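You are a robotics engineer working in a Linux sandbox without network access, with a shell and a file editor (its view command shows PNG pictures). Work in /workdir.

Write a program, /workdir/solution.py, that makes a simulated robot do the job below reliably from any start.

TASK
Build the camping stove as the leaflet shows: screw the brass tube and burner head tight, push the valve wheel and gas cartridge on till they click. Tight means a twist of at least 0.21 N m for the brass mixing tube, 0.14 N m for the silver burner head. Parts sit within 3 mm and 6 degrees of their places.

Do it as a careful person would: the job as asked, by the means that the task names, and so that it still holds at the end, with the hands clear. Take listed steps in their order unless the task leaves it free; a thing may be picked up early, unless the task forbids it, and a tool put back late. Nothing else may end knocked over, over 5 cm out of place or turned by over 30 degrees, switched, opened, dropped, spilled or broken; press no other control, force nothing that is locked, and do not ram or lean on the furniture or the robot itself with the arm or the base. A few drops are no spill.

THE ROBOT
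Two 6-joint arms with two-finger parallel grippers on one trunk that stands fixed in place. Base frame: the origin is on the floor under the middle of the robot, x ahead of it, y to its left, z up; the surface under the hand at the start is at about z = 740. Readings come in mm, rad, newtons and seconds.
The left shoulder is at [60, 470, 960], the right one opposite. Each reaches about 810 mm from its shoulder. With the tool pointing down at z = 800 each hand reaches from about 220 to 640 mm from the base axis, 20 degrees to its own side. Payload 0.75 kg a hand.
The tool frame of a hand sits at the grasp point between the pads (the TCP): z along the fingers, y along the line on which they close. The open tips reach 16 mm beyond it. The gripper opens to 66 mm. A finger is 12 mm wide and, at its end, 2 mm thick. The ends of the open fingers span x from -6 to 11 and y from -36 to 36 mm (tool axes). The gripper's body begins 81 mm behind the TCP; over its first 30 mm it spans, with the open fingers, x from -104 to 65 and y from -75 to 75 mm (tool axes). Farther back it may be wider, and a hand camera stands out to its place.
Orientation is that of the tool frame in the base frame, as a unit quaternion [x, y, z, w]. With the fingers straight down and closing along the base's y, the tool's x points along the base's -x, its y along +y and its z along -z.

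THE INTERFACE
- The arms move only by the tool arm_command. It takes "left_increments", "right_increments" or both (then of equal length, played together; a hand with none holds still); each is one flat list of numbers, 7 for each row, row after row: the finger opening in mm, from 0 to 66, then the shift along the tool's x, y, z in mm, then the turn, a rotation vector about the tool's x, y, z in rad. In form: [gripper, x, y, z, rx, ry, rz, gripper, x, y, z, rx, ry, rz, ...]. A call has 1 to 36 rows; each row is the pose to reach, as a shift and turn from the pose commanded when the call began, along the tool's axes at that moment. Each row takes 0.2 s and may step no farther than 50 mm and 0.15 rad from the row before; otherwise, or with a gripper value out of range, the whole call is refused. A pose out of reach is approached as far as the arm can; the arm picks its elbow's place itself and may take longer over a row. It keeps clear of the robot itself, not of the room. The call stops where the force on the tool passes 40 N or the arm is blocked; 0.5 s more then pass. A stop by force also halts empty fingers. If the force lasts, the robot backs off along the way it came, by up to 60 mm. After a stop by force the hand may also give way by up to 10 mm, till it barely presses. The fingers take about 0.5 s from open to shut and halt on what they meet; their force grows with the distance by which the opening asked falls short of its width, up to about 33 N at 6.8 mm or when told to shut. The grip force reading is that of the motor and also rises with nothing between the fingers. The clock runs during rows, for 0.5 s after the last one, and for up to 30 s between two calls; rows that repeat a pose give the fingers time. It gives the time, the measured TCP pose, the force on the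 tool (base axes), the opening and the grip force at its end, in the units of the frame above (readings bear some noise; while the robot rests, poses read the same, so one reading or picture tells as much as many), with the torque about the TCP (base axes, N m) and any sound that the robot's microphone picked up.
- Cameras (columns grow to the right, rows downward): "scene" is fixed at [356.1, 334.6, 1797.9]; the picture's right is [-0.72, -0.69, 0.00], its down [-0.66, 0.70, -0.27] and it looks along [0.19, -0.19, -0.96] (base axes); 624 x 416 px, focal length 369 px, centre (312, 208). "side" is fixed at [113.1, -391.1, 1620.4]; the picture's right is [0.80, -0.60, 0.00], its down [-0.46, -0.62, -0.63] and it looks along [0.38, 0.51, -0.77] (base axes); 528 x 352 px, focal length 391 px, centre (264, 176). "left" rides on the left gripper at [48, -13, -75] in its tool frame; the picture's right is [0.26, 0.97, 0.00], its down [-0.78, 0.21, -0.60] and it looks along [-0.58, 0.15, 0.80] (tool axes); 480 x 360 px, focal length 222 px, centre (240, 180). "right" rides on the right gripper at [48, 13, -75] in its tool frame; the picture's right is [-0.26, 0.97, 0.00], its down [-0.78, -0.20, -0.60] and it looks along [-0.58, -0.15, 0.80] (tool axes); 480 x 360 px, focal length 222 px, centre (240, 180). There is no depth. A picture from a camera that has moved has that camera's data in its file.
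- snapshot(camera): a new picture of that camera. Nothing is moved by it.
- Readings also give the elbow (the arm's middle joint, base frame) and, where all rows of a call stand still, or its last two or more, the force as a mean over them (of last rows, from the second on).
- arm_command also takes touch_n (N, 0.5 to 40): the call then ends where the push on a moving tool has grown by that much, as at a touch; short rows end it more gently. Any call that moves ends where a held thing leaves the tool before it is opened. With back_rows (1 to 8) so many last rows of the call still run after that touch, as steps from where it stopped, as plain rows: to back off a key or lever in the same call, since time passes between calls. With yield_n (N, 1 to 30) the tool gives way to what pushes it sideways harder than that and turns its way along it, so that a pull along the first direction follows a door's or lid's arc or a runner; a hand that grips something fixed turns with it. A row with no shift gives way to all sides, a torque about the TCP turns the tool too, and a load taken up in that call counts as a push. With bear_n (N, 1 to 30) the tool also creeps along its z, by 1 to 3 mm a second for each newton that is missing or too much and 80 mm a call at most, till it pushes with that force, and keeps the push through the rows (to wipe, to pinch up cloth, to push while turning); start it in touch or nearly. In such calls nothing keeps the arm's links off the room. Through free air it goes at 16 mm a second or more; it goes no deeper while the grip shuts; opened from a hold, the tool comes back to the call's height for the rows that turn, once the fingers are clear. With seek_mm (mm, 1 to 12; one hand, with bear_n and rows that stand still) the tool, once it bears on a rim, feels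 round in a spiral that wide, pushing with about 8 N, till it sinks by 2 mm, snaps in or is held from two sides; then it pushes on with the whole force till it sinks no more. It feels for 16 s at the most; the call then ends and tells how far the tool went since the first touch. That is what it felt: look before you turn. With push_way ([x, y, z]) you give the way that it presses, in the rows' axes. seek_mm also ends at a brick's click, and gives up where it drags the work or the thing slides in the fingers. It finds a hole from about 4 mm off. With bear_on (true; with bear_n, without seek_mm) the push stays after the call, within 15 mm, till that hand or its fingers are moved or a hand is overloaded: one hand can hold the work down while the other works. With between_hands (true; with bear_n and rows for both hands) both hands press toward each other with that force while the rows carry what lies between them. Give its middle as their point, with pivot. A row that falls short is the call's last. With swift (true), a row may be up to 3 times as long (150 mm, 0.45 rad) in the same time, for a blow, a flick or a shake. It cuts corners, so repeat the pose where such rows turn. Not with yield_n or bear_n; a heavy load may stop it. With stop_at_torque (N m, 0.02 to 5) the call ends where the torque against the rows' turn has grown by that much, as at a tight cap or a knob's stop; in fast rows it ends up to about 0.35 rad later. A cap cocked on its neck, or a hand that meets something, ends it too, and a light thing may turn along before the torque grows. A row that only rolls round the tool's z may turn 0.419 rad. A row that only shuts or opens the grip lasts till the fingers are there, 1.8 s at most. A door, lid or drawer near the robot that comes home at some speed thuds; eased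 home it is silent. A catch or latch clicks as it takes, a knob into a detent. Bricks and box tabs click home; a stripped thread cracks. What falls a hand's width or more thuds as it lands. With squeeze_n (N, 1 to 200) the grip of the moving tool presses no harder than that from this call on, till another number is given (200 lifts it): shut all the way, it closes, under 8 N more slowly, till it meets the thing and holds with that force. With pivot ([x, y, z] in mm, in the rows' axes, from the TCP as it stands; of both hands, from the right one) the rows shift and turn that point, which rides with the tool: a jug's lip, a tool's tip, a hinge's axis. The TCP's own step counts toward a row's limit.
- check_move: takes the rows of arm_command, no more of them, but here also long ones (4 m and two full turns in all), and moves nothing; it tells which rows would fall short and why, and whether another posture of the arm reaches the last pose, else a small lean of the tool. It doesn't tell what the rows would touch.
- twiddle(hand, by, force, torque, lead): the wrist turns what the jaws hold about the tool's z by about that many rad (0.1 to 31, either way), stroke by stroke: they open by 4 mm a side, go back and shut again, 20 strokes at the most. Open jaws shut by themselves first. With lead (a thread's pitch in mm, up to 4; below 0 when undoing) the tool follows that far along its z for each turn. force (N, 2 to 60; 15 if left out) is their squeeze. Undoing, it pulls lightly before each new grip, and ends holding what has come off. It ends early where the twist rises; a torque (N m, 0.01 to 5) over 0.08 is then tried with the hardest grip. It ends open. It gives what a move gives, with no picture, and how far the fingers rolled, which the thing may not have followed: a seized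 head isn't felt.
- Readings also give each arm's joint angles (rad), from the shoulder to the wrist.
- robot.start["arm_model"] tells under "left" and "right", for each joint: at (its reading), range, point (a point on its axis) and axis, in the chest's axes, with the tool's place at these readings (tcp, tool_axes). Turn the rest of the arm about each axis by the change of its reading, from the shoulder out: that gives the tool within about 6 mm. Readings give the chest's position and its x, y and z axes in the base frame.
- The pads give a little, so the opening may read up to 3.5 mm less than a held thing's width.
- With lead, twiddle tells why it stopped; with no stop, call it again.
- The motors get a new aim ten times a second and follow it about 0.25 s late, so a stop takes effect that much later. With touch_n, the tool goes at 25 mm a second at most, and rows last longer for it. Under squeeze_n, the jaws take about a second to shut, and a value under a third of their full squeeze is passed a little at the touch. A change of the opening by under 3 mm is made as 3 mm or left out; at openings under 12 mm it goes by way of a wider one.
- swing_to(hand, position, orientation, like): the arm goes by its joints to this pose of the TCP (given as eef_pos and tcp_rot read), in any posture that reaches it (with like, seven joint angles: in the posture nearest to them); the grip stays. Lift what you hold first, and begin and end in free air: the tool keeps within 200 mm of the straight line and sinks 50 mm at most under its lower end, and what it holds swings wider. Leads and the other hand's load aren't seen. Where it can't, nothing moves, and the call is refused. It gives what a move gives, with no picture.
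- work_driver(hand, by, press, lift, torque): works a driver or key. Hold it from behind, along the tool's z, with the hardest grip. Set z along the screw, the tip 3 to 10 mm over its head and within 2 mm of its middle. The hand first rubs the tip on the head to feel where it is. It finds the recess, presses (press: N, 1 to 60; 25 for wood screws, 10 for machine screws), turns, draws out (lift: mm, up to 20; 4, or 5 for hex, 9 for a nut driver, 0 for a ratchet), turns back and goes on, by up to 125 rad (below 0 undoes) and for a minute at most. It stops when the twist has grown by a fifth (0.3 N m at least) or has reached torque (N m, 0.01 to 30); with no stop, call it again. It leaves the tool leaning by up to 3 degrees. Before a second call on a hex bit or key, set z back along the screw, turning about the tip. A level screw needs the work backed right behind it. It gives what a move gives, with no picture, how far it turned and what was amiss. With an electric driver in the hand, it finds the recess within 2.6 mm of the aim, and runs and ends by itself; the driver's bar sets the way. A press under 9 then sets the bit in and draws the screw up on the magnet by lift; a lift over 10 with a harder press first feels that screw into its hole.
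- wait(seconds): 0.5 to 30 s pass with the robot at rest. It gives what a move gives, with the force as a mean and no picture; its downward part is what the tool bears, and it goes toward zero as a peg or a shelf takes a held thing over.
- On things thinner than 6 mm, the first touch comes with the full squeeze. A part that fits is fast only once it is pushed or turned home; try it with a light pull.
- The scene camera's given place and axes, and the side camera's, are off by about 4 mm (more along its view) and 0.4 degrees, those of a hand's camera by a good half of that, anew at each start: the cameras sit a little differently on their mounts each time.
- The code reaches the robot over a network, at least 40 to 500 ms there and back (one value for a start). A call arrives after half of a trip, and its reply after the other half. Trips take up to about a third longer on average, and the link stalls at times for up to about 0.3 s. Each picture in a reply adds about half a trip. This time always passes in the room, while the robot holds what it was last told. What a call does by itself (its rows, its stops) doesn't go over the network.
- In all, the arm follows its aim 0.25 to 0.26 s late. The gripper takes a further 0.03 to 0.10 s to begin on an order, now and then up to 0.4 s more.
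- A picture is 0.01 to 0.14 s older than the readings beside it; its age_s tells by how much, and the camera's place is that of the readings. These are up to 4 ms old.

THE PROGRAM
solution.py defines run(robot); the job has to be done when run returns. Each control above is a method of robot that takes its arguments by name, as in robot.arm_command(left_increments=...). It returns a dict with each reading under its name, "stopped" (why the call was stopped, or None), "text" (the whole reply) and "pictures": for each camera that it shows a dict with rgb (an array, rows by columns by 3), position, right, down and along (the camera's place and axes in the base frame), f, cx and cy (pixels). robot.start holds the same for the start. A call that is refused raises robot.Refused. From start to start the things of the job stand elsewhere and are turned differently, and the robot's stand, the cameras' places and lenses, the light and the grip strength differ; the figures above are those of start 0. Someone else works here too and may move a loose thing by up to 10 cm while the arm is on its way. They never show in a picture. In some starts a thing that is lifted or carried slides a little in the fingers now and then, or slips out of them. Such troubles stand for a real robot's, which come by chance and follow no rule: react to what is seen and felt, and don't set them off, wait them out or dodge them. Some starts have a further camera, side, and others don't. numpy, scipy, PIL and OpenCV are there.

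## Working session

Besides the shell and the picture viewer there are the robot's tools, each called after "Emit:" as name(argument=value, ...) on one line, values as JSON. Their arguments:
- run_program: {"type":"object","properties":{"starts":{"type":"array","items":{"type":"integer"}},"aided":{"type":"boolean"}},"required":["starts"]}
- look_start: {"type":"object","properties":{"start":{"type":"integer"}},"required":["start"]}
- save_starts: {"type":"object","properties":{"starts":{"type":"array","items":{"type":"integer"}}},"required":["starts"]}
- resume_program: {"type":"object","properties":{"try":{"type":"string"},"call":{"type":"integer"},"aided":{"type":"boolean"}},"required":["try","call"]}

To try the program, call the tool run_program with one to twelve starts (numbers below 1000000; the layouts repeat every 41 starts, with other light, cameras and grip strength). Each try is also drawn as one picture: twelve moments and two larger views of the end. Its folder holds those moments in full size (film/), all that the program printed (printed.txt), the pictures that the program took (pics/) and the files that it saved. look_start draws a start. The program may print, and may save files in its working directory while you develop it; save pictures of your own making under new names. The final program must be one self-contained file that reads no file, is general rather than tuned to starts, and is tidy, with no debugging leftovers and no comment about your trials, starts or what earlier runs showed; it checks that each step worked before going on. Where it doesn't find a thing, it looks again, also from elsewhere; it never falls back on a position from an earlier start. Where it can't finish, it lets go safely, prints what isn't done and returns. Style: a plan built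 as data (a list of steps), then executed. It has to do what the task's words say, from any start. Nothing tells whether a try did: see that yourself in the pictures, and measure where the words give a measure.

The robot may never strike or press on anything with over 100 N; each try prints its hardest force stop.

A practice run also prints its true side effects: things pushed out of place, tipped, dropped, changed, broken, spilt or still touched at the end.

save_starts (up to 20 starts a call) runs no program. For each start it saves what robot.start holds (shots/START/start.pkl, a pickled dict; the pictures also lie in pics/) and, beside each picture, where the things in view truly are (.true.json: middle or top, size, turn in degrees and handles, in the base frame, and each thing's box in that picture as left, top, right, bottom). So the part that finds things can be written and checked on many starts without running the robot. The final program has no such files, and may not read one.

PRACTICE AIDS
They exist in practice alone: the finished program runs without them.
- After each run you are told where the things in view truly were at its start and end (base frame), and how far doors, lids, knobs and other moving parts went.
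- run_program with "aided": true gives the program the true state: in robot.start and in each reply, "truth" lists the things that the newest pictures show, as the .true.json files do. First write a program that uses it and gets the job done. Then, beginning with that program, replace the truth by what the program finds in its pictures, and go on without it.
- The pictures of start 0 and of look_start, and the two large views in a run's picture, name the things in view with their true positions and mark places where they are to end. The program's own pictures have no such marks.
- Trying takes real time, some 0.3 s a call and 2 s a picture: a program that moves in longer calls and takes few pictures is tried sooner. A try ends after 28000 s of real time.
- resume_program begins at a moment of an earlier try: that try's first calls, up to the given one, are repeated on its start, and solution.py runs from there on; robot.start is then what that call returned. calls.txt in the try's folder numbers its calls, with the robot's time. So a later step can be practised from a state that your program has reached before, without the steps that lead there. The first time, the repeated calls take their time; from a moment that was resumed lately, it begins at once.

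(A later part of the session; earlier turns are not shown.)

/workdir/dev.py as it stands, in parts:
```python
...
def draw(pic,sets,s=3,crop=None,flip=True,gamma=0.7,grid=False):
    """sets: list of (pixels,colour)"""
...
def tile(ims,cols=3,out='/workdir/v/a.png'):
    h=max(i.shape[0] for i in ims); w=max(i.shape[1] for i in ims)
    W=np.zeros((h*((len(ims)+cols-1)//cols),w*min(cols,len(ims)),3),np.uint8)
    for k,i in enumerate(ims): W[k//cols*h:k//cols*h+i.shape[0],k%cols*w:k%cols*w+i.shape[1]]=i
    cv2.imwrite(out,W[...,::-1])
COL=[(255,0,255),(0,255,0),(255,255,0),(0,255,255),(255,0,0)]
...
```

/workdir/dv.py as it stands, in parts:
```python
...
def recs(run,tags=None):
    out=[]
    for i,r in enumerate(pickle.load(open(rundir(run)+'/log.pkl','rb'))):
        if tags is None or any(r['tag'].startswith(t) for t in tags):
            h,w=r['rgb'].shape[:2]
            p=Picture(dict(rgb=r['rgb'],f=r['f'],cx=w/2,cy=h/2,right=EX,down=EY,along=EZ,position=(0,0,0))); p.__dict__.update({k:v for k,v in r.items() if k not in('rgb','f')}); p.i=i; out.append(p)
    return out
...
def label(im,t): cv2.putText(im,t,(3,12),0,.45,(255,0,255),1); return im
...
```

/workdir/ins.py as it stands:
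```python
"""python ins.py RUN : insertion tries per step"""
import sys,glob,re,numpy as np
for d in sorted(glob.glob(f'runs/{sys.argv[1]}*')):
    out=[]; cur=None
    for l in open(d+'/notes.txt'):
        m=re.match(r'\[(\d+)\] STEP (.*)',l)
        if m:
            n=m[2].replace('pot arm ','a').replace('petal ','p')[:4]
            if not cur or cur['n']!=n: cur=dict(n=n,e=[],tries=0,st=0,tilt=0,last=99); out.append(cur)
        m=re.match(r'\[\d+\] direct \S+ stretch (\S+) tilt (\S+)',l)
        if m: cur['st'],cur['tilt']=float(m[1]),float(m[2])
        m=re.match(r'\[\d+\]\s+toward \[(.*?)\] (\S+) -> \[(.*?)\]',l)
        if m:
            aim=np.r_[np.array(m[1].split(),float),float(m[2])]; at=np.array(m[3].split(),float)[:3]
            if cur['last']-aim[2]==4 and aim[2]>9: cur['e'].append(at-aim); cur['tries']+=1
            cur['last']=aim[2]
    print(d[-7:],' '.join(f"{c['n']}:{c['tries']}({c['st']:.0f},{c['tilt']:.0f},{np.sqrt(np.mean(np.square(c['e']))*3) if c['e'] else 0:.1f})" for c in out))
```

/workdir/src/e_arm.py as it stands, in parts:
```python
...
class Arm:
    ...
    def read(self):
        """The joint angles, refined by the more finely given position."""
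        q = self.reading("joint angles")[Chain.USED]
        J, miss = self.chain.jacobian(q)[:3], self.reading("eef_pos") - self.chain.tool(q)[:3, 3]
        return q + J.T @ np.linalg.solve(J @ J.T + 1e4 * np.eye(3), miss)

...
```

Emit:
run_program(starts=[58,49,42,43,44,48,50,51,53,56,66,80])

```text
start 58: the program ran to its end; ended at 586 s after 261 calls; force stops 0; side effects: none; picture: runs/032_start58/film.png
truly, at the start (base frame, mm): black slotted dish middle [428.0, -326.0, 763.0], turned -40.0 degrees; steel pot arm middle [373.0, 439.0, 789.0], turned 0.0 degrees; steel pot arm middle [373.0, 389.0, 789.0], turned 0.0 degrees; steel pot arm middle [373.0, 339.0, 789.0], turned 0.0 degrees; gold wind petal middle [508.0, 474.0, 784.0], turned 0.0 degrees; gold wind petal middle [508.0, 434.0, 784.0], turned 0.0 degrees; gold wind petal middle [508.0, 394.0, 784.0], turned 0.0 degrees; gold wind petal middle [508.0, 354.0, 784.0], turned 0.0 degrees; gold wind petal middle [508.0, 314.0, 784.0], turned 0.0 degrees; gold wind petal middle [508.0, 274.0, 784.0], turned 0.0 degrees; brass mixing tube middle [475.0, -82.0, 772.0], turned -145.0 degrees; silver burner head middle [323.0, 101.0, 762.0], turned 143.0 degrees; black valve wheel middle [346.0, 15.0, 763.0], turned 180.0 degrees; blue gas cartridge middle [573.0, -83.0, 787.0], turned -180.0 degrees; stove board middle [458.0, 90.0, 753.0], turned -90.0 degrees; orange stove body middle [458.0, 117.0, 786.0], turned -90.0 degrees
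truly, at the end (base frame, mm): black slotted dish middle [458.0, 151.0, 801.0], turned 29.0 degrees; steel pot arm middle [373.0, 437.0, 789.0], turned 0.0 degrees; steel pot arm middle [459.0, 200.0, 831.0], turned 89.0 degrees; steel pot arm middle [500.0, 126.0, 831.0], turned -31.0 degrees; gold wind petal middle [489.0, 203.0, 825.0], turned -31.0 degrees; gold wind petal middle [508.0, 433.0, 784.0], turned 0.0 degrees; gold wind petal middle [429.0, 204.0, 825.0], turned 29.0 degrees; gold wind petal middle [397.0, 151.0, 825.0], turned -91.0 degrees; gold wind petal middle [427.0, 98.0, 825.0], turned -31.0 degrees; brass mixing tube middle [475.0, -82.0, 772.0], turned -145.0 degrees; silver burner head middle [323.0, 101.0, 762.0], turned 143.0 degrees; black valve wheel middle [346.0, 15.0, 763.0], turned 180.0 degrees; blue gas cartridge middle [573.0, -83.0, 787.0], turned -180.0 degrees; green hiking shorts middle [529.0, -592.0, 773.0], its own corners (two of the hem, then the upper outer ends) [[482.0, -582.0, 741.0], [487.0, -699.0, 741.0], [596.0, -714.0, 745.0], [622.0, -565.0, 743.0]], the middle of its top edge [551.0, -669.0, 741.0], 19% lying open

start 49: the program ran to its end; ended at 1487 s after 642 calls; force stops 0; side effects: none; picture: runs/032_start49/film.png
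truly, at the start (base frame, mm): black slotted dish middle [476.0, -485.0, 763.0], turned 84.0 degrees; steel pot arm middle [424.0, 289.0, 789.0], turned 0.0 degrees; steel pot arm middle [424.0, 239.0, 789.0], turned 0.0 degrees; steel pot arm middle [424.0, 189.0, 789.0], turned 0.0 degrees; gold wind petal middle [558.0, 324.0, 784.0], turned 0.0 degrees; gold wind petal middle [558.0, 284.0, 784.0], turned 0.0 degrees; gold wind petal middle [558.0, 244.0, 784.0], turned 0.0 degrees; gold wind petal middle [558.0, 204.0, 784.0], turned 0.0 degrees; gold wind petal middle [558.0, 164.0, 784.0], turned 0.0 degrees; gold wind petal middle [558.0, 124.0, 784.0], turned 0.0 degrees; brass mixing tube middle [377.0, -6.0, 772.0], turned 68.0 degrees; silver burner head middle [408.0, -83.0, 762.0], turned -163.0 degrees; black valve wheel middle [520.0, -167.0, 763.0], turned -139.0 degrees; blue gas cartridge middle [623.0, -233.0, 787.0], turned -180.0 degrees; orange stove body middle [508.0, -34.0, 786.0], turned -90.0 degrees; stove board middle [508.0, -60.0, 753.0], turned -90.0 degrees
truly, at the end (base frame, mm): black slotted dish middle [463.0, -13.0, 801.0], turned 36.0 degrees; steel pot arm middle [354.0, 268.0, 789.0], turned 5.0 degrees; steel pot arm middle [459.0, 37.0, 831.0], turned 95.0 degrees; steel pot arm middle [508.0, -33.0, 831.0], turned -24.0 degrees; gold wind petal middle [485.0, 312.0, 784.0], turned 5.0 degrees; gold wind petal middle [489.0, 272.0, 784.0], turned 5.0 degrees; gold wind petal middle [492.0, 232.0, 784.0], turned 5.0 degrees; gold wind petal middle [496.0, 192.0, 784.0], turned 5.0 degrees; gold wind petal middle [499.0, 153.0, 784.0], turned 5.0 degrees; gold wind petal middle [503.0, 113.0, 784.0], turned 5.0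 degrees; brass mixing tube middle [463.0, -13.0, 823.0], turned 42.0 degrees; silver burner head middle [463.0, -13.0, 838.0], turned 159.0 degrees; black valve wheel middle [471.0, -107.0, 816.0], turned -133.0 degrees; blue gas cartridge middle [599.0, -236.0, 787.0], turned -174.0 degrees
Trying again: the left hand was stopped: stopped in row 5 (left hand): the held thing left the tool; the commanded pose is now the measured one.
Trying again: the left hand was stopped: out of reach.
Trying again: the left hand was stopped: out of reach.
Trying again: the left hand was stopped: out of reach.
Trying again: the left hand was stopped: out of reach.
Stopping: the left hand was stopped: out of reach. Not done: pot arm 3, petal 1, petal 2, petal 3, petal 4, petal 5, petal 6, cartridge.

start 42: the program ran to its end; ended at 2075 s after 863 calls; force stops 5, the hardest at 40 N; side effects: none; picture: runs/032_start42/film.png
truly, at the start (base frame, mm): black slotted dish middle [454.0, -247.0, 763.0], turned 103.0 degrees; steel pot arm middle [473.0, 489.0, 789.0], turned 0.0 degrees; steel pot arm middle [473.0, 439.0, 789.0], turned 0.0 degrees; steel pot arm middle [473.0, 389.0, 789.0], turned 0.0 degrees; gold wind petal middle [608.0, 524.0, 784.0], turned 0.0 degrees; gold wind petal middle [608.0, 484.0, 784.0], turned 0.0 degrees; gold wind petal middle [608.0, 444.0, 784.0], turned 0.0 degrees; gold wind petal middle [608.0, 404.0, 784.0], turned 0.0 degrees; gold wind petal middle [608.0, 364.0, 784.0], turned 0.0 degrees; gold wind petal middle [608.0, 324.0, 784.0], turned 0.0 degrees; brass mixing tube middle [400.0, -40.0, 772.0], turned -145.0 degrees; silver burner head middle [516.0, -91.0, 762.0], turned 102.0 degrees; black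 valve wheel middle [576.0, -31.0, 763.0], turned 126.0 degrees; blue gas cartridge middle [673.0, -33.0, 787.0], turned -180.0 degrees; stove board middle [558.0, 140.0, 753.0], turned -90.0 degrees; orange stove body middle [558.0, 167.0, 786.0], turned -90.0 degrees
truly, at the end (base frame, mm): black slotted dish middle [510.0, 192.0, 801.0], turned 35.0 degrees; steel pot arm middle [469.0, 164.0, 831.0], turned -145.0 degrees; steel pot arm middle [503.0, 244.0, 830.0], turned 95.0 degrees; steel pot arm middle [556.0, 174.0, 831.0], turned -25.0 degrees; gold wind petal middle [535.0, 248.0, 825.0], turned -25.0 degrees; gold wind petal middle [571.0, 198.0, 825.0], turned -85.0 degrees; gold wind petal middle [475.0, 242.0, 825.0], turned 35.0 degrees; gold wind petal middle [450.0, 187.0, 825.0], turned -85.0 degrees; gold wind petal middle [484.0, 137.0, 825.0], turned -25.0 degrees; gold wind petal middle [545.0, 143.0, 825.0], turned 35.0 degrees; brass mixing tube middle [510.0, 193.0, 823.0], turned -119.0 degrees; silver burner head middle [510.0, 193.0, 838.0], turned 120.0 degrees; black valve wheel middle [519.0, 99.0, 816.0], turned -172.0 degrees; blue gas cartridge middle [392.0, -11.0, 788.0], turned -150.0 degrees; green hiking shorts middle [629.0, -542.0, 773.0], its own corners (two of the hem, then the upper outer ends) [[581.0, -532.0, 741.0], [587.0, -649.0, 741.0], [696.0, -664.0, 745.0], [722.0, -515.0, 743.0]], the middle of its top edge [651.0, -619.0, 741.0], 19% lying open
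Trying again: the fingers shut to 30 mm on the tube.
Trying again: the tube isn't to be found.
Trying again: the right hand was stopped: stopped in row 5 (right hand): the force on the tool passed its limit at 40 N (the readings are from after the stop); the commanded pose is now the measured one.
Trying again: the right hand was stopped: stopped in row 4 (right hand): the force on the tool passed its limit at 40 N (the readings are from after the stop); the commanded pose is now the measured one.
Trying again: the right hand was stopped: stopped in row 4 (right hand): the force on the tool passed its limit at 40 N (the readings are from after the stop); the commanded pose is now the measured one.
Trying again: the right hand was stopped: stopped in row 4 (right hand): the force on the tool passed its limit at 40 N (the readings are from after the stop); the commanded pose is now the measured one.
Stopping: the right hand was stopped: stopped in row 4 (right hand): the force on the tool passed its limit at 40 N (the readings are from after the stop); the commanded pose is now the measured one. Not done: cartridge.

start 43: the program ran to its end; ended at 2003 s after 847 calls; force stops 0; side effects: none; picture: runs/032_start43/film.png
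truly, at the start (base frame, mm): black slotted dish middle [387.0, -260.0, 763.0], turned 160.0 degrees; steel pot arm middle [424.0, 439.0, 789.0], turned 0.0 degrees; steel pot arm middle [424.0, 389.0, 789.0], turned 0.0 degrees; steel pot arm middle [424.0, 339.0, 789.0], turned 0.0 degrees; gold wind petal middle [558.0, 474.0, 784.0], turned 0.0 degrees; gold wind petal middle [558.0, 434.0, 784.0], turned 0.0 degrees; gold wind petal middle [558.0, 394.0, 784.0], turned 0.0 degrees; gold wind petal middle [558.0, 354.0, 784.0], turned 0.0 degrees; gold wind petal middle [558.0, 314.0, 784.0], turned 0.0 degrees; gold wind petal middle [558.0, 274.0, 784.0], turned 0.0 degrees; brass mixing tube middle [361.0, 25.0, 772.0], turned -103.0 degrees; silver burner head middle [471.0, -80.0, 762.0], turned -102.0 degrees; black valve wheel middle [557.0, -133.0, 763.0], turned 66.0 degrees; blue gas cartridge middle [623.0, -83.0, 787.0], turned -180.0 degrees; orange stove body middle [508.0, 116.0, 786.0], turned -90.0 degrees; stove board middle [508.0, 90.0, 753.0], turned -90.0 degrees
truly, at the end (base frame, mm): black slotted dish middle [464.0, 135.0, 801.0], turned -85.0 degrees; steel pot arm middle [423.0, 106.0, 831.0], turned -145.0 degrees; steel pot arm middle [459.0, 187.0, 830.0], turned 95.0 degrees; steel pot arm middle [511.0, 113.0, 830.0], turned -25.0 degrees; gold wind petal middle [490.0, 190.0, 825.0], turned -25.0 degrees; gold wind petal middle [524.0, 141.0, 825.0], turned -85.0 degrees; gold wind petal middle [429.0, 185.0, 825.0], turned 35.0 degrees; gold wind petal middle [403.0, 129.0, 825.0], turned -85.0 degrees; gold wind petal middle [438.0, 80.0, 825.0], turned -25.0 degrees; gold wind petal middle [499.0, 85.0, 825.0],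 turned -145.0 degrees; brass mixing tube middle [464.0, 135.0, 823.0], turned -112.0 degrees; silver burner head middle [464.0, 135.0, 838.0], turned -54.0 degrees; black valve wheel middle [472.0, 42.0, 816.0], turned 86.0 degrees; blue gas cartridge middle [482.0, -69.0, 788.0], turned 175.0 degrees; green hiking shorts middle [579.0, -593.0, 773.0], its own corners (two of the hem, then the upper outer ends) [[531.0, -583.0, 741.0], [537.0, -700.0, 741.0], [646.0, -714.0, 745.0], [672.0, -565.0, 743.0]], the middle of its top edge [600.0, -669.0, 741.0], 19% lying open
The stove is built.

start 44: the program ran to its end; ended at 1757 s after 805 calls; force stops 5, the hardest at 40 N; side effects: none; picture: runs/032_start44/film.png
truly, at the start (base frame, mm): black slotted dish middle [515.0, -339.0, 763.0], turned -46.0 degrees; steel pot arm middle [424.0, 389.0, 789.0], turned 0.0 degrees; steel pot arm middle [424.0, 339.0, 789.0], turned 0.0 degrees; steel pot arm middle [424.0, 289.0, 789.0], turned 0.0 degrees; gold wind petal middle [558.0, 424.0, 784.0], turned 0.0 degrees; gold wind petal middle [558.0, 384.0, 784.0], turned 0.0 degrees; gold wind petal middle [558.0, 344.0, 784.0], turned 0.0 degrees; gold wind petal middle [558.0, 304.0, 784.0], turned 0.0 degrees; gold wind petal middle [558.0, 264.0, 784.0], turned 0.0 degrees; gold wind petal middle [558.0, 224.0, 784.0], turned 0.0 degrees; brass mixing tube middle [606.0, 70.0, 772.0], turned 18.0 degrees; silver burner head middle [519.0, -145.0, 762.0], turned -55.0 degrees; black valve wheel middle [392.0, 3.0, 763.0], turned 154.0 degrees; blue gas cartridge middle [623.0, -133.0, 787.0], turned -180.0 degrees; orange stove body middle [508.0, 66.0, 786.0], turned -90.0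 degrees; stove board middle [508.0, 40.0, 753.0], turned -90.0 degrees
truly, at the end (base frame, mm): black slotted dish middle [465.0, 86.0, 801.0], turned 35.0 degrees; steel pot arm middle [424.0, 58.0, 831.0], turned -145.0 degrees; steel pot arm middle [463.0, 136.0, 831.0], turned 95.0 degrees; steel pot arm middle [510.0, 65.0, 831.0], turned -25.0 degrees; gold wind petal middle [491.0, 141.0, 825.0], turned -25.0 degrees; gold wind petal middle [526.0, 91.0, 825.0], turned -85.0 degrees; gold wind petal middle [430.0, 136.0, 825.0], turned -145.0 degrees; gold wind petal middle [405.0, 81.0, 825.0], turned -85.0 degrees; gold wind petal middle [439.0, 31.0, 825.0], turned -25.0 degrees; gold wind petal middle [500.0, 36.0, 825.0], turned -145.0 degrees; brass mixing tube middle [465.0, 86.0, 823.0], turned -13.0 degrees; silver burner head middle [465.0, 86.0, 838.0], turned -12.0 degrees; black valve wheel middle [473.0, -8.0, 816.0], turned 158.0 degrees; blue gas cartridge middle [362.0, -14.0, 788.0], turned 29.0 degrees; green hiking shorts middle [579.0, -643.0, 773.0], its own corners (two of the hem, then the upper outer ends) [[531.0, -633.0, 741.0], [537.0, -750.0, 741.0], [646.0, -764.0, 745.0], [672.0, -615.0, 743.0]], the middle of its top edge [600.0, -719.0, 741.0], 19% lying open
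Trying again: the cartridge doesn't click.
Trying again: the cartridge doesn't click.
Trying again: the cartridge doesn't click.
Trying again: the cartridge doesn't click.
Stopping: the cartridge doesn't click. Not done: cartridge.

start 48: the program ran to its end; ended at 1941 s after 770 calls; force stops 0; side effects: none; picture: runs/032_start48/film.png
truly, at the start (base frame, mm): black slotted dish middle [485.0, -407.0, 763.0], turned -158.0 degrees; steel pot arm middle [374.0, 339.0, 789.0], turned 0.0 degrees; steel pot arm middle [374.0, 289.0, 789.0], turned 0.0 degrees; steel pot arm middle [374.0, 239.0, 789.0], turned 0.0 degrees; gold wind petal middle [508.0, 374.0, 784.0], turned 0.0 degrees; gold wind petal middle [508.0, 334.0, 784.0], turned 0.0 degrees; gold wind petal middle [508.0, 294.0, 784.0], turned 0.0 degrees; gold wind petal middle [508.0, 254.0, 784.0], turned 0.0 degrees; gold wind petal middle [508.0, 214.0, 784.0], turned 0.0 degrees; gold wind petal middle [508.0, 174.0, 784.0], turned 0.0 degrees; brass mixing tube middle [474.0, -130.0, 772.0], turned -128.0 degrees; silver burner head middle [452.0, -200.0, 762.0], turned -18.0 degrees; black valve wheel middle [324.0, 12.0, 763.0], turned 75.0 degrees; blue gas cartridge middle [573.0, -183.0, 787.0], turned -180.0 degrees; orange stove body middle [458.0, 16.0, 786.0], turned -90.0 degrees; stove board middle [458.0, -10.0, 753.0], turned -90.0 degrees
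truly, at the end (base frame, mm): black slotted dish middle [458.0, 50.0, 801.0], turned 150.0 degrees; steel pot arm middle [416.0, 23.0, 831.0], turned -150.0 degrees; steel pot arm middle [458.0, 100.0, 831.0], turned 90.0 degrees; steel pot arm middle [501.0, 25.0, 831.0], turned -30.0 degrees; gold wind petal middle [488.0, 103.0, 825.0], turned -30.0 degrees; gold wind petal middle [519.0, 50.0, 825.0], turned -89.0 degrees; gold wind petal middle [428.0, 102.0, 825.0], turned -150.0 degrees; gold wind petal middle [397.0, 49.0, 825.0], turned -90.0 degrees; gold wind petal middle [428.0, -3.0, 825.0], turned -30.0 degrees; gold wind petal middle [489.0, -2.0, 825.0], turned -150.0 degrees; brass mixing tube middle [458.0, 51.0, 823.0], turned -105.0 degrees; silver burner head middle [458.0, 51.0, 838.0], turned 39.0 degrees; black valve wheel middle [458.0, -43.0, 816.0], turned 60.0 degrees; blue gas cartridge middle [458.0, -155.0, 788.0], turned 154.0 degrees; green hiking shorts middle [529.0, -693.0, 773.0], its own corners (two of the hem, then the upper outer ends) [[481.0, -683.0, 741.0], [487.0, -800.0, 741.0], [596.0, -814.0, 745.0], [622.0, -665.0, 743.0]], the middle of its top edge [550.0, -769.0, 741.0], 19% lying open
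The stove is built.

start 50: the program ran to its end; ended at 1885 s after 893 calls; force stops 0; side effects: none; picture: runs/032_start50/film.png
truly, at the start (base frame, mm): black slotted dish middle [520.0, -360.0, 763.0], turned 167.0 degrees; steel pot arm middle [474.0, 389.0, 789.0], turned 0.0 degrees; steel pot arm middle [474.0, 339.0, 789.0], turned 0.0 degrees; steel pot arm middle [474.0, 289.0, 789.0], turned 0.0 degrees; gold wind petal middle [608.0, 424.0, 784.0], turned 0.0 degrees; gold wind petal middle [608.0, 384.0, 784.0], turned 0.0 degrees; gold wind petal middle [608.0, 344.0, 784.0], turned 0.0 degrees; gold wind petal middle [608.0, 304.0, 784.0], turned 0.0 degrees; gold wind petal middle [608.0, 264.0, 784.0], turned 0.0 degrees; gold wind petal middle [608.0, 224.0, 784.0], turned 0.0 degrees; brass mixing tube middle [584.0, -153.0, 772.0], turned -55.0 degrees; silver burner head middle [411.0, -197.0, 762.0], turned -136.0 degrees; black valve wheel middle [448.0, 24.0, 763.0], turned 88.0 degrees; blue gas cartridge middle [673.0, -133.0, 787.0], turned -180.0 degrees; stove board middle [558.0, 40.0, 753.0], turned -90.0 degrees; orange stove body middle [558.0, 66.0, 786.0], turned -90.0 degrees
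truly, at the end (base frame, mm): black slotted dish middle [513.0, 87.0, 801.0], turned -84.0 degrees; steel pot arm middle [473.0, 57.0, 831.0], turned -144.0 degrees; steel pot arm middle [508.0, 136.0, 831.0], turned 96.0 degrees; steel pot arm middle [558.0, 67.0, 831.0], turned -24.0 degrees; gold wind petal middle [538.0, 142.0, 825.0], turned -24.0 degrees; gold wind petal middle [574.0, 93.0, 825.0], turned -84.0 degrees; gold wind petal middle [478.0, 136.0, 825.0], turned -144.0 degrees; gold wind petal middle [453.0, 81.0, 825.0], turned -84.0 degrees; gold wind petal middle [488.0, 31.0, 825.0], turned -24.0 degrees; gold wind petal middle [549.0, 37.0, 825.0], turned -144.0 degrees; brass mixing tube middle [514.0, 86.0, 823.0], turned -24.0 degrees; silver burner head middle [514.0, 86.0, 838.0], turned -105.0 degrees; black valve wheel middle [523.0, -7.0, 816.0], turned 93.0 degrees; blue gas cartridge middle [536.0, -118.0, 788.0], turned 16.0 degrees
The stove is built.

start 51: the program ran to its end; ended at 1480 s after 573 calls; force stops 0; side effects: none; picture: runs/032_start51/film.png
truly, at the start (base frame, mm): black slotted dish middle [508.0, -430.0, 763.0], turned -19.0 degrees; steel pot arm middle [374.0, 289.0, 789.0], turned 0.0 degrees; steel pot arm middle [374.0, 239.0, 789.0], turned 0.0 degrees; steel pot arm middle [374.0, 189.0, 789.0], turned 0.0 degrees; gold wind petal middle [508.0, 324.0, 784.0], turned 0.0 degrees; gold wind petal middle [508.0, 284.0, 784.0], turned 0.0 degrees; gold wind petal middle [508.0, 244.0, 784.0], turned 0.0 degrees; gold wind petal middle [508.0, 204.0, 784.0], turned 0.0 degrees; gold wind petal middle [508.0, 164.0, 784.0], turned 0.0 degrees; gold wind petal middle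 [508.0, 124.0, 784.0], turned 0.0 degrees; brass mixing tube middle [317.0, -346.0, 772.0], turned 5.0 degrees; silver burner head middle [448.0, -222.0, 762.0], turned 2.0 degrees; black valve wheel middle [396.0, -317.0, 763.0], turned 99.0 degrees; blue gas cartridge middle [573.0, -233.0, 787.0], turned -180.0 degrees; orange stove body middle [458.0, -34.0, 786.0], turned -90.0 degrees; stove board middle [458.0, -60.0, 753.0], turned -90.0 degrees
truly, at the end (base frame, mm): black slotted dish middle [458.0, 0.0, 801.0], turned -90.0 degrees; steel pot arm middle [374.0, 287.0, 789.0], turned 0.0 degrees; steel pot arm middle [458.0, 50.0, 831.0], turned 90.0 degrees; steel pot arm middle [500.0, -24.0, 831.0], turned -30.0 degrees; gold wind petal middle [508.0, 322.0, 784.0], turned 0.0 degrees; gold wind petal middle [508.0, 282.0, 784.0], turned 0.0 degrees; gold wind petal middle [508.0, 242.0, 784.0], turned 0.0 degrees; gold wind petal middle [508.0, 202.0, 784.0], turned 0.0 degrees; gold wind petal middle [508.0, 122.0, 784.0], turned 0.0 degrees; silver burner head middle [458.0, 0.0, 838.0], turned -27.0 degrees; black valve wheel middle [458.0, -94.0, 816.0], turned 127.0 degrees; blue gas cartridge middle [573.0, -234.0, 787.0], turned -180.0 degrees; green hiking shorts middle [529.0, -743.0, 773.0], its own corners (two of the hem, then the upper outer ends) [[481.0, -733.0, 741.0], [487.0, -850.0, 741.0], [596.0, -864.0, 745.0], [622.0, -715.0, 743.0]], the middle of its top edge [550.0, -819.0, 741.0], 19% lying open
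Trying again: there is no free way for the left hand.
Trying again: there is no free way for the left hand.
Trying again: there is no free way for the left hand.
Trying again: there is no free way for the left hand.
Stopping: there is no free way for the left hand. Not done: pot arm 3, petal 1, petal 2, petal 3, petal 4, petal 5, petal 6, cartridge.

start 53: the program ran to its end; ended at 1546 s after 707 calls; force stops 0; side effects: none; picture: runs/032_start53/film.png
truly, at the start (base frame, mm): black slotted dish middle [328.0, -184.0, 763.0], turned 84.0 degrees; steel pot arm middle [374.0, 489.0, 789.0], turned 0.0 degrees; steel pot arm middle [374.0, 439.0, 789.0], turned 0.0 degrees; steel pot arm middle [374.0, 389.0, 789.0], turned 0.0 degrees; gold wind petal middle [508.0, 524.0, 784.0], turned 0.0 degrees; gold wind petal middle [508.0, 484.0, 784.0], turned 0.0 degrees; gold wind petal middle [508.0, 444.0, 784.0], turned 0.0 degrees; gold wind petal middle [508.0, 404.0, 784.0], turned 0.0 degrees; gold wind petal middle [508.0, 364.0, 784.0], turned 0.0 degrees; gold wind petal middle [508.0, 324.0, 784.0], turned 0.0 degrees; brass mixing tube middle [394.0, 27.0, 772.0], turned 141.0 degrees; silver burner head middle [301.0, -19.0, 762.0], turned -29.0 degrees; black valve wheel middle [470.0, -97.0, 763.0], turned 13.0 degrees; blue gas cartridge middle [573.0, -33.0, 787.0], turned -180.0 degrees; stove board middle [458.0, 140.0, 753.0], turned -90.0 degrees; orange stove body middle [458.0, 166.0, 786.0], turned -90.0 degrees
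truly, at the end (base frame, mm): black slotted dish middle [458.0, 201.0, 801.0], turned 30.0 degrees; steel pot arm middle [414.0, 177.0, 831.0], turned -150.0 degrees; steel pot arm middle [458.0, 250.0, 831.0], turned 90.0 degrees; steel pot arm middle [500.0, 176.0, 831.0], turned -30.0 degrees; gold wind petal middle [489.0, 253.0, 825.0], turned -30.0 degrees; gold wind petal middle [519.0, 200.0, 825.0], turned -90.0 degrees; gold wind petal middle [428.0, 253.0, 825.0], turned 30.0 degrees; gold wind petal middle [397.0, 201.0, 825.0], turned -90.0 degrees; gold wind petal middle [426.0, 149.0, 825.0], turned -31.0 degrees; gold wind petal middle [487.0, 147.0, 825.0], turned 29.0 degrees; brass mixing tube middle [458.0, 200.0, 823.0], turned 119.0 degrees; silver burner head middle [458.0, 200.0, 838.0], turned -23.0 degrees; black valve wheel middle [458.0, 106.0, 816.0], turned 56.0 degrees; blue gas cartridge middle [458.0, -5.0, 788.0], turned 156.0 degrees; green hiking shorts middle [529.0, -543.0, 773.0], its own corners (two of the hem, then the upper outer ends) [[481.0, -533.0, 741.0], [487.0, -650.0, 741.0], [596.0, -664.0, 745.0], [622.0, -515.0, 743.0]], the middle of its top edge [550.0, -619.0, 741.0], 19% lying open; orange stove body middle [458.0, 167.0, 786.0], turned -90.0 degrees
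Trying again: the head isn't where it was.
The stove is built.

start 56: the program ran to its end; ended at 1640 s after 674 calls; force stops 0; side effects: none; picture: runs/032_start56/film.png
truly, at the start (base frame, mm): black slotted dish middle [431.0, -276.0, 763.0], turned -152.0 degrees; steel pot arm middle [323.0, 439.0, 789.0], turned 0.0 degrees; steel pot arm middle [323.0, 389.0, 789.0], turned 0.0 degrees; steel pot arm middle [323.0, 339.0, 789.0], turned 0.0 degrees; gold wind petal middle [458.0, 474.0, 784.0], turned 0.0 degrees; gold wind petal middle [458.0, 434.0, 784.0], turned 0.0 degrees; gold wind petal middle [458.0, 394.0, 784.0], turned 0.0 degrees; gold wind petal middle [458.0, 354.0, 784.0], turned 0.0 degrees; gold wind petal middle [458.0, 314.0, 784.0], turned 0.0 degrees; gold wind petal middle [458.0, 274.0, 784.0], turned 0.0 degrees; brass mixing tube middle [352.0, -150.0, 772.0], turned -23.0 degrees; silver burner head middle [319.0, 68.0, 762.0], turned 174.0 degrees; black valve wheel middle [431.0, -70.0, 763.0], turned 20.0 degrees; blue gas cartridge middle [523.0, -83.0, 787.0], turned -180.0 degrees; orange stove body middle [408.0, 117.0, 786.0], turned -90.0 degrees; stove board middle [408.0, 90.0, 753.0], turned -90.0 degrees
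truly, at the end (base frame, mm): black slotted dish middle [408.0, 151.0, 801.0], turned -90.0 degrees; steel pot arm middle [365.0, 126.0, 831.0], turned -150.0 degrees; steel pot arm middle [408.0, 200.0, 831.0], turned 90.0 degrees; steel pot arm middle [451.0, 126.0, 831.0], turned -30.0 degrees; gold wind petal middle [438.0, 203.0, 825.0], turned -30.0 degrees; gold wind petal middle [469.0, 151.0, 825.0], turned -90.0 degrees; gold wind petal middle [377.0, 203.0, 825.0], turned 30.0 degrees; gold wind petal middle [347.0, 151.0, 825.0], turned -90.0 degrees; gold wind petal middle [377.0, 98.0, 825.0], turned -30.0 degrees; gold wind petal middle [439.0, 98.0, 825.0], turned 30.0 degrees; brass mixing tube middle [408.0, 150.0, 823.0], turned -9.0 degrees; silver burner head middle [408.0, 150.0, 838.0], turned -157.0 degrees; black valve wheel middle [409.0, 56.0, 816.0], turned 36.0 degrees; blue gas cartridge middle [408.0, -55.0, 788.0], turned 177.0 degrees; green hiking shorts middle [479.0, -592.0, 773.0], its own corners (two of the hem, then the upper outer ends) [[432.0, -582.0, 741.0], [437.0, -699.0, 741.0], [546.0, -714.0, 745.0], [572.0, -565.0, 743.0]], the middle of its top edge [501.0, -669.0, 741.0], 19% lying open
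The stove is built.

start 66: the program ran to its end; ended at 1848 s after 730 calls; force stops 0; side effects: none; picture: runs/032_start66/film.png
truly, at the start (base frame, mm): black slotted dish middle [398.0, -405.0, 763.0], turned -90.0 degrees; steel pot arm middle [324.0, 289.0, 789.0], turned 0.0 degrees; steel pot arm middle [324.0, 239.0, 789.0], turned 0.0 degrees; steel pot arm middle [324.0, 189.0, 789.0], turned 0.0 degrees; gold wind petal middle [458.0, 324.0, 784.0], turned 0.0 degrees; gold wind petal middle [458.0, 284.0, 784.0], turned 0.0 degrees; gold wind petal middle [458.0, 244.0, 784.0], turned 0.0 degrees; gold wind petal middle [458.0, 204.0, 784.0], turned 0.0 degrees; gold wind petal middle [458.0, 164.0, 784.0], turned 0.0 degrees; gold wind petal middle [458.0, 124.0, 784.0], turned 0.0 degrees; brass mixing tube middle [442.0, -258.0, 772.0], turned 86.0 degrees; silver burner head middle [301.0, -18.0, 762.0], turned -3.0 degrees; black valve wheel middle [357.0, -254.0, 763.0], turned -37.0 degrees; blue gas cartridge middle [523.0, -233.0, 787.0], turned -180.0 degrees; orange stove body middle [408.0, -34.0, 786.0], turned -90.0 degrees; stove board middle [408.0, -60.0, 753.0], turned -90.0 degrees
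truly, at the end (base frame, mm): black slotted dish middle [407.0, 0.0, 801.0], turned -90.0 degrees; steel pot arm middle [361.0, -25.0, 831.0], turned -150.0 degrees; steel pot arm middle [407.0, 49.0, 831.0], turned 90.0 degrees; steel pot arm middle [451.0, -23.0, 831.0], turned -30.0 degrees; gold wind petal middle [438.0, 52.0, 825.0], turned -30.0 degrees; gold wind petal middle [468.0, -2.0, 825.0], turned -92.0 degrees; gold wind petal middle [377.0, 52.0, 825.0], turned -150.0 degrees; gold wind petal middle [346.0, -2.0, 825.0], turned -88.0 degrees; gold wind petal middle [377.0, -53.0, 825.0], turned -30.0 degrees; gold wind petal middle [437.0, -53.0, 825.0], turned -150.0 degrees; brass mixing tube middle [408.0, 0.0, 823.0], turned 90.0 degrees; silver burner head middle [408.0, 0.0, 838.0], turned -22.0 degrees; black valve wheel middle [408.0, -94.0, 815.0], turned -13.0 degrees; blue gas cartridge middle [400.0, -209.0, 787.0], turned 174.0 degrees; green hiking shorts middle [479.0, -743.0, 773.0], its own corners (two of the hem, then the upper outer ends) [[431.0, -733.0, 741.0], [437.0, -850.0, 741.0], [546.0, -864.0, 745.0], [572.0, -715.0, 743.0]], the middle of its top edge [500.0, -819.0, 741.0], 19% lying open
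The stove is built.

start 80: the program ran to its end; ended at 1584 s after 637 calls; force stops 0; side effects: none; picture: runs/032_start80/film.png
truly, at the start (base frame, mm): black slotted dish middle [498.0, -377.0, 763.0], turned 116.0 degrees; steel pot arm middle [474.0, 339.0, 789.0], turned 0.0 degrees; steel pot arm middle [474.0, 289.0, 789.0], turned 0.0 degrees; steel pot arm middle [474.0, 239.0, 789.0], turned 0.0 degrees; gold wind petal middle [608.0, 374.0, 784.0], turned 0.0 degrees; gold wind petal middle [608.0, 334.0, 784.0], turned 0.0 degrees; gold wind petal middle [608.0, 294.0, 784.0], turned 0.0 degrees; gold wind petal middle [608.0, 254.0, 784.0], turned 0.0 degrees; gold wind petal middle [608.0, 214.0, 784.0], turned 0.0 degrees; gold wind petal middle [608.0, 174.0, 784.0], turned 0.0 degrees; brass mixing tube middle [427.0, -253.0, 772.0], turned 127.0 degrees; silver burner head middle [456.0, -35.0, 762.0], turned -53.0 degrees; black valve wheel middle [601.0, -240.0, 763.0], turned -155.0 degrees; blue gas cartridge middle [673.0, -183.0, 787.0], turned -180.0 degrees; orange stove body middle [558.0, 16.0, 786.0], turned -90.0 degrees; stove board middle [558.0, -10.0, 753.0], turned -90.0 degrees
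truly, at the end (base frame, mm): black slotted dish middle [514.0, 36.0, 801.0], turned 35.0 degrees; steel pot arm middle [406.0, 315.0, 789.0], turned 5.0 degrees; steel pot arm middle [510.0, 85.0, 831.0], turned 95.0 degrees; steel pot arm middle [560.0, 17.0, 831.0], turned -25.0 degrees; gold wind petal middle [537.0, 361.0, 784.0], turned 5.0 degrees; gold wind petal middle [541.0, 321.0, 784.0], turned 5.0 degrees; gold wind petal middle [544.0, 282.0, 784.0], turned 5.0 degrees; gold wind petal middle [548.0, 242.0, 784.0], turned 5.0 degrees; gold wind petal middle [551.0, 202.0, 784.0], turned 5.0 degrees; gold wind petal middle [555.0, 162.0, 784.0], turned 5.0 degrees; brass mixing tube middle [514.0, 36.0, 823.0], turned -133.0 degrees; silver burner head middle [514.0, 36.0, 838.0], turned -62.0 degrees; black valve wheel middle [522.0, -57.0, 816.0], turned -121.0 degrees; blue gas cartridge middle [650.0, -187.0, 787.0], turned -175.0 degrees
Trying again: there is no free way for the left hand.
Trying again: there is no free way for the left hand.
Trying again: there is no free way for the left hand.
Trying again: there is no free way for the left hand.
Stopping: there is no free way for the left hand. Not done: pot arm 3, petal 1, petal 2, petal 3, petal 4, petal 5, petal 6, cartridge.
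```

```bash
cd /workdir; for s in 49 51 80; do echo == $s; awk '/STEP pot arm 3/{f=1} f{print}' runs/032_start$s/notes.txt | grep -v CHECKP | head -16 | cut -c1-210; done; echo; python ins.py 032 2>&1 | head -1; grep -H "^real" runs/032*/notes.txt | cut -c1-120
```

```text
== 49
[1429] STEP pot arm 3
[1429] relay 4.0 direct inf
  !! call 636 arm_command t=1449.8 ["left hand out of reach, approached as far as the arm can: row 26 (row 26: the arm would meet the robot's body; short by 11.0 mm and 0.087 rad)"]
[1450] TROUBLE the left hand was stopped: out of reach
[1450] STEP pot arm 3
[1450] relay 4.0 direct inf
  !! call 637 arm_command t=1459.4 ["left hand out of reach, approached as far as the arm can: row 22 (row 22: the arm would meet the robot's body; short by 5.0 mm and 0.017 rad)"]
[1459] TROUBLE the left hand was stopped: out of reach
[1459] STEP pot arm 3
[1459] relay 4.0 direct inf
  !! call 638 arm_command t=1469.4 ["left hand out of reach, approached as far as the arm can: row 25 (row 25: the arm would meet the robot's body; short by 7.0 mm and 0.017 rad)"]
[1469] TROUBLE the left hand was stopped: out of reach
[1469] STEP pot arm 3
[1469] relay 4.0 direct inf
  !! call 639 arm_command t=1473.8 ["left hand out of reach, approached as far as the arm can: row 1 (row 1: the arm would meet the robot's body; short by 7.0 mm and 0.017 rad)"]
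[1474] TROUBLE the left hand was stopped: out of reach
== 51
[1438] STEP pot arm 3
[1438] relay 3.91 direct inf
[1438] TROUBLE there is no free way for the left hand
[1438] STEP pot arm 3
[1438] relay 3.91 direct inf
[1438] TROUBLE there is no free way for the left hand
[1438] STEP pot arm 3
[1438] relay 3.91 direct inf
[1438] TROUBLE there is no free way for the left hand
[1438] STEP pot arm 3
[1438] relay 3.91 direct inf
[1438] TROUBLE there is no free way for the left hand
[1438] STEP pot arm 3
[1438] relay 3.91 direct inf
[1438] TROUBLE there is no free way for the left hand
real 2086.534239804001 cpu 110.975827261 {'calls': 1839.0700424890456, 'pics': 52.73797010099952} calls 573 pics 87
== 80
[1529] STEP pot arm 3
[1529] relay 3.86 direct inf
[1529] TROUBLE there is no free way for the left hand
[1544] STEP pot arm 3
[1544] relay 3.86 direct inf
[1544] TROUBLE there is no free way for the left hand
[1544] STEP pot arm 3
[1544] relay 3.86 direct inf
[1544] TROUBLE there is no free way for the left hand
[1544] STEP pot arm 3
[1544] relay 3.86 direct inf
[1544] TROUBLE there is no free way for the left hand
[1544] STEP pot arm 3
[1544] relay 3.86 direct inf
[1544] TROUBLE there is no free way for the left hand
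real 2585.2396669560003 cpu 123.830889701 {'calls': 2309.8487706910746, 'pics': 75.91175676800412} calls 637 pics 107

start42 dish:0(517,10,0.0) tube:0(466,20,0.0) head:0(507,10,0.0) whee:0(565,10,0.0) a1:0(549,10,0.0) a2:0(527,0,0.0) a3:0(537,0,0.0) p1:0(587,60,0.0) p2:0(532,10,0.0) p3:0(422,10,0.0) p4:0(414,10,0.0) p5:0(591,30,0.0) p6:0(510,10,0.0) cart:0(522,60,0.0)
runs/032_start42/notes.txt:real 2806.3902957050013 cpu 208.647635319 {'calls': 2383.2782592830154, 'pics': 120.324715503
runs/032_start43/notes.txt:real 2958.8209377320018 cpu 179.738133131 {'calls': 2567.3493931019984, 'pics': 121.391865831
runs/032_start44/notes.txt:real 2736.019292541998 cpu 178.60344741 {'calls': 2373.924910075046, 'pics': 88.6842239969992
runs/032_start48/notes.txt:real 2649.726655421 cpu 160.640866245 {'calls': 2297.6490464800518, 'pics': 92.25445700599812
runs/032_start49/notes.txt:real 2472.442209857003 cpu 117.6836819 {'calls': 2204.1967673860017, 'pics': 76.6882337839888
runs/032_start50/notes.txt:real 2941.795504054 cpu 177.356647828 {'calls': 2587.0921066379815, 'pics': 82.49200566298896
runs/032_start51/notes.txt:real 2086.534239804001 cpu 110.975827261 {'calls': 1839.0700424890456, 'pics': 52.73797010099
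runs/032_start53/notes.txt:real 1995.5320208750018 cpu 168.316929463 {'calls': 1666.266191470968, 'pics': 65.30422216996
runs/032_start56/notes.txt:real 2077.0111662339987 cpu 164.336437408 {'calls': 1732.251821514019, 'pics': 84.52778168501
runs/032_start58/notes.txt:real 744.7246864380031 cpu 76.404875752 {'calls': 575.5872820610239, 'pics': 36.2010323959875
runs/032_start66/notes.txt:real 2553.1707328690027 cpu 163.806967975 {'calls': 2192.1919876300126, 'pics': 92.5551703269
runs/032_start80/notes.txt:real 2585.2396669560003 cpu 123.830889701 {'calls': 2309.8487706910746, 'pics': 75.9117567680
```

```bash
cd /workdir && for s in 66 44; do echo == $s; awk '/STEP cartridge/{f=1} f{print}' runs/032_start$s/notes.txt | grep -v "CHECKP\| look \| far " | head -48 | cut -c1-150; done
```

```text
== 66
[1719] STEP cartridge
  - board n1079 sup0.66 z0.2 [ 0.11  0.18 -0.03 -0.01  0.    0.02] #119
  - board n802 sup0.71 z0.1 [-0.01 -0.02  0.02 -0.   -0.    0.  ] #120
[1731] spots cartridge [  98.   -282.      0.83] [ 112.  -268.     0.7] [ 138.   -294.      0.44] [ 110.  -176.     0.4]
  r cartridge n220 sup0.52 z1.3 [-0.56  0.06  1.85 -0.03  0.07  0.  ] #121
  r cartridge n218 sup0.76 z2.5 [ 0.54  0.51 -0.64 -0.36  0.06  0.  ] #121
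  r cartridge n218 sup0.56 z2.9 [-3.6   0.09  0.85 -0.08  4.59  0.  ] #121
  r cartridge n218 sup0.75 z7.1 [ 4.95  0.5  -8.45 -0.34 -4.78 -0.01] #121
[1746] direct 0.05 stretch 412.58 tilt 90.0
  r cartridge n117 sup0.86 z0.8 [ 0.37 -0.26  1.   -0.1   0.18 -0.  ] #122
  r cartridge n114 sup0.83 z0.5 [ 0.33  0.08  0.55 -0.06 -0.16 -0.  ] #123
  r cartridge n113 sup0.84 z0.2 [ 0.07  0.08  0.09  0.02 -0.12 -0.  ] #124
[1770] pick right cartridge gap 64.0 off [-0.61 -0.64  0.11 -0.09 -0.3   0.01]
  r body n440 sup0.71 z1.9 [0.18 1.19 0.28 0.01 0.08 0.04] #125
  r near n114 sup0.79 z2.6 [-0.    0.61 -3.37  0.61  0.09 -0.03] #125
[1781]   toward [0. 0.] 18.4 -> [ 0.93  1.34 19.35  0.14 -0.29 -0.3 ] [-7.4 -5.2  7.1]
[1783]   toward [0. 0.] 13.4 -> [ 1.91  1.38 17.01  0.13 -0.12  0.05] [-8.7 -8.4  5.9]
  r body n302 sup0.74 z1.2 [-0.09  0.65  0.08  0.17  0.01  0.17] #126
  r near n114 sup0.79 z0.5 [ 0.18 -0.88 -0.67 -0.5  -0.11  0.01] #126
[1790]   try 0 [0. 0.] [0. 0.] [ 0.91  0.27 12.03]
[1792]   toward [0. 0.] 5.4 -> [ 0.09  0.53  7.5  -0.31  0.23  0.18] [ -8.3 -10.6   5.5]
[1794]   push 3 -> [-0.3   2.1   4.74  0.5   0.42 -0.07] [ 1.1 -6.6  5.8]
[1796]   push 8 -> [-0.25  2.81  3.77  0.98  0.22 -0.42] [-11.2 -21.8   9.9]
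  !! call 717 arm_command t=1797.7 ['heard: snap']
[1798]   push 10 -> [ 0.1   4.08  0.67  1.78 -0.1  -0.6 ] [ -7.5 -19.4   7.3]
[1803] STEP review
  l body n2040 sup0.55 z3.0 [ 0.3  -2.26 -0.37 -0.12 -0.01 -0.35] #127
  l dish n1514 sup0.55 z1.5 [ 0.09 -0.05 -0.15 -0.07  0.07 -0.05] #127
  l pot arm 1 n127 sup0.68 z5.4 [ 0.   -0.    0.51 -7.68 -1.01  0.26] #127
[1822] seated pot arm 1 [ 0.    0.27  0.52 -3.17 -1.02  0.22] [0.62 0.77] 0.68
  l pot arm 2 n145 sup0.67 z3.1 [-0.18 -0.06 -0.46 -4.27 -0.58  0.6 ] #127
[1822] seated pot arm 2 [-0.18  0.29 -0.45  0.23 -0.6   0.57] [0.6  0.48] 0.67
  l pot arm 3 n75 sup0.84 z2.4 [-0.25 -0.01 -0.12  3.08  4.5   0.13] #127
[1822] seated pot arm 3 [-0.25 -0.01 -0.12  3.06  4.47  0.13] [0.69 0.74] 0.84
  l petal 1 n89 sup0.79 z0.7 [-0.12  0.19 -0.15  0.37 -0.34  0.31] #127
[1822] seated petal 1 [-0.12  0.52 -0.12  4.84 -0.35  0.29] [0.39 0.8 ] 0.79
  l petal 2 n100 sup0.71 z0.8 [0.04 0.16 0.25 0.82 0.09 0.33] #127
[1822] seated petal 2 [0.04 0.45 0.27 5.29 0.08 0.33] [0.52 0.81] 0.71
  l petal 3 n40 sup0.76 z1.4 [-0.13  0.09 -0.06  0.75  4.88  0.35] #127
[1822] seated petal 3 [-0.13  0.41 -0.04  5.22  4.84  0.54] [0.68 1.18] 0.76
  l petal 4 n128 sup0.74 z0.8 [ 0.37  0.04 -0.05  0.55  0.62  0.18] #127
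[1822] seated petal 4 [ 0.37  0.35 -0.04  5.03  0.61  0.2 ] [0.47 0.68] 0.74
  l petal 5 n101 sup0.75 z0.9 [ 0.24 -0.03  0.09  0.14 -3.49  0.03] #127
[1822] seated petal 5 [ 0.24  0.28  0.1   4.62 -3.47 -0.11] [0.37 0.82] 0.75
  l petal 6 n75 sup0.86 z0.4 [-0.07 -0.05  0.01  0.14  0.12  0.36] #127
[1822] seated petal 6 [-0.07  0.27  0.02  4.62  0.11  0.36] [0.41 0.81] 0.86
  l body n1877 sup0.53 z1.3 [ 0.06 -0.3   0.01  0.12 -0.17  0.1 ] #128
  l dish n1568 sup0.50 z0.9 [ 0.03 -0.07 -0.06 -0.07 -0.06  0.06] #128
== 44
[1548] STEP cartridge
  - board n914 sup0.70 z0.2 [-0.19  0.13  0.05 -0.   -0.    0.03] #132
  - board n77 sup0.79 z4.0 [ -5.24 -10.57  -0.11   0.01  -0.    -0.38] #133
[1560] spots cartridge [ 110.   -296.      0.98] [ 126.   -176.      0.31] [ 140.   -436.      0.31] [182.   480.     0.28]
  r cartridge n155 sup0.65 z1.0 [-0.34  0.15 -1.03 -0.08 -0.25 -0.  ] #134
  r cartridge n144 sup0.56 z1.1 [ 0.92  0.15  0.95 -0.08 -0.18 -0.  ] #134
  r cartridge n152 sup0.59 z4.3 [ 5.99  0.01 -0.74 -0.09 -4.2  -0.  ] #134
  r cartridge n100 sup0.46 z1.1 [ 0.52  0.02  1.47 -0.   -0.47 -0.  ] #134
[1572] direct 1.24 stretch 522.79 tilt 105.0
  r cartridge n136 sup0.75 z3.2 [1.25 0.85 5.48 0.21 0.43 0.  ] #135
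  r cartridge n113 sup0.83 z0.5 [ 0.17  0.14  0.38  0.03 -0.28  0.  ] #136
  r cartridge n113 sup0.86 z0.4 [ 0.01  0.23  0.56  0.08 -0.11 -0.  ] #137
[1594] pick right cartridge gap 64.2 off [-0.34 -0.83 -0.41  0.86 -0.23  0.17]
  r body n18 sup0.77 z0.2 [-0.13  0.02  0.   -0.   -0.   -0.06] #138
  r near n103 sup0.84 z2.7 [-0.29 -0.03  2.54 -0.07 -0.17  0.2 ] #138
[1609]   toward [0. 0.] 18.4 -> [ 0.32  2.74 20.46  0.2  -0.27  0.23] [-10.8 -11.5   5.2]
[1611]   toward [0. 0.] 13.4 -> [ 2.57  2.49 16.75  0.17 -0.28  0.14] [-10.6 -13.7   4.4]
  r body n27 sup0.84 z0.4 [-0.25  0.16 -0.09  0.02  0.    0.05] #139
  r near n105 sup0.82 z2.5 [ 0.11 -0.71 -3.18 -0.47 -0.12  0.02] #139
[1616]   try 0 [0. 0.] [0. 0.] [ 3.28  2.59 12.13]
[1618]   toward [0. 0.] 5.4 -> [ 3.89  1.64 10.53 -0.48 -0.31  0.07] [ -9.2 -14.8   7.4]
[1620]   push 3 -> [1.82 4.99 2.43 1.38 0.29 0.12] [10.   6.4  1.5]
[1622]   push 8 -> [-13.91   7.25 -18.51   2.76   1.87  -1.04] [-11.7 -18.1  13. ]
[1624]   push 10 -> [-10.1    4.82 -19.76   1.65   0.53  -1.95] [-16.8 -31.2  16.3]
  !! call 732 arm_command t=1624.8 ['stopped in row 3 (right hand): the force on the tool passed its limit at 40 N (the readings are from after the st
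[1625] TROUBLE the cartridge doesn't click
[1628] STEP cartridge
[1628] direct 0.16 stretch 521.04 tilt 104.16
  r body n17 sup0.83 z0.9 [ 0.17 -0.01  0.23 -0.07  0.02  0.32] #140
  r near n105 sup0.82 z1.6 [-0.86 -0.18 -0.11 -0.33  0.39  0.01] #140
[1636]   toward [0. 0.] 18.4 -> [ 0.61  4.49 17.84  0.3   0.21  0.47] [-10.6 -10.8   0.1]
[1638]   toward [0. 0.] 13.4 -> [ 2.45  2.3  16.29  0.09 -0.61  0.05] [-11.5 -12.6   2.4]
  r body n20 sup0.86 z0.4 [-0.2  -0.19 -0.04  0.    0.   -0.12] #141
  r near n105 sup0.80 z0.5 [ 0.09 -0.71 -0.14 -0.52 -0.07 -0.02] #141
[1643]   try 0 [0. 0.] [0. 0.] [ 3.41  2.07 14.04]
[1646]   toward [0. 0.] 5.4 -> [-0.65  2.1   5.5   0.15 -0.05  0.09] [ -9.8 -12.2   4.5]
[1647]   push 8 -> [-15.09   7.58 -18.44   3.27   1.65  -0.8 ] [ 1.3 -3.2  4.6]
[1649]   push 10 -> [-13.47   5.23 -20.32   1.94   0.72  -2.07] [-16.6 -31.6  10.3]
  !! call 747 arm_command t=1650.6 ['stopped in row 3 (right hand): the force on the tool passed its limit at 40 N (the readings are from after the st
[1651] TROUBLE the cartridge doesn't click
[1653] STEP cartridge
[1653] direct 0.15 stretch 519.97 tilt 103.47
  r body n21 sup0.68 z0.8 [ 0.09  0.13  0.16 -0.09  0.09  0.21] #142
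  r near n105 sup0.80 z0.9 [ 1.15 -2.97  0.26 -1.67 -0.64 -0.02] #142
[1661]   toward [0. 0.] 18.4 -> [-0.57  2.12 15.4   0.12  0.29  0.23] [-10.7  -9.7   1.7]
[1663]   toward [0. 0.] 13.4 -> [-0.03  1.43 14.24 -0.06  0.1  -0.05] [-11.4 -11.6   0.9]
  r body n32 sup0.83 z0.5 [-0.18 -0.3   0.   -0.    0.03 -0.21] #143
  r near n105 sup0.85 z0.2 [ 0.07 -0.34 -0.14 -0.27 -0.06 -0.  ] #143
```

```bash
cd /workdir && python - <<'E'
exec(open('dv.py').read())
R=recs('032_start44'); ims=[]
for i in (132,133,134,135,137,138,139,141):
    p=R[i]; sets=[(f[2],COL[k%5]) for k,f in enumerate(p.fits) if f[0]!='far'][:2]
    im=draw(p,sets,1.0,None,gamma=.8); ims.append(label(cv2.resize(im,(480,360)),f'{i}'))
tile(ims,4,'v/a.png')
E
```

```text
(no output)
```

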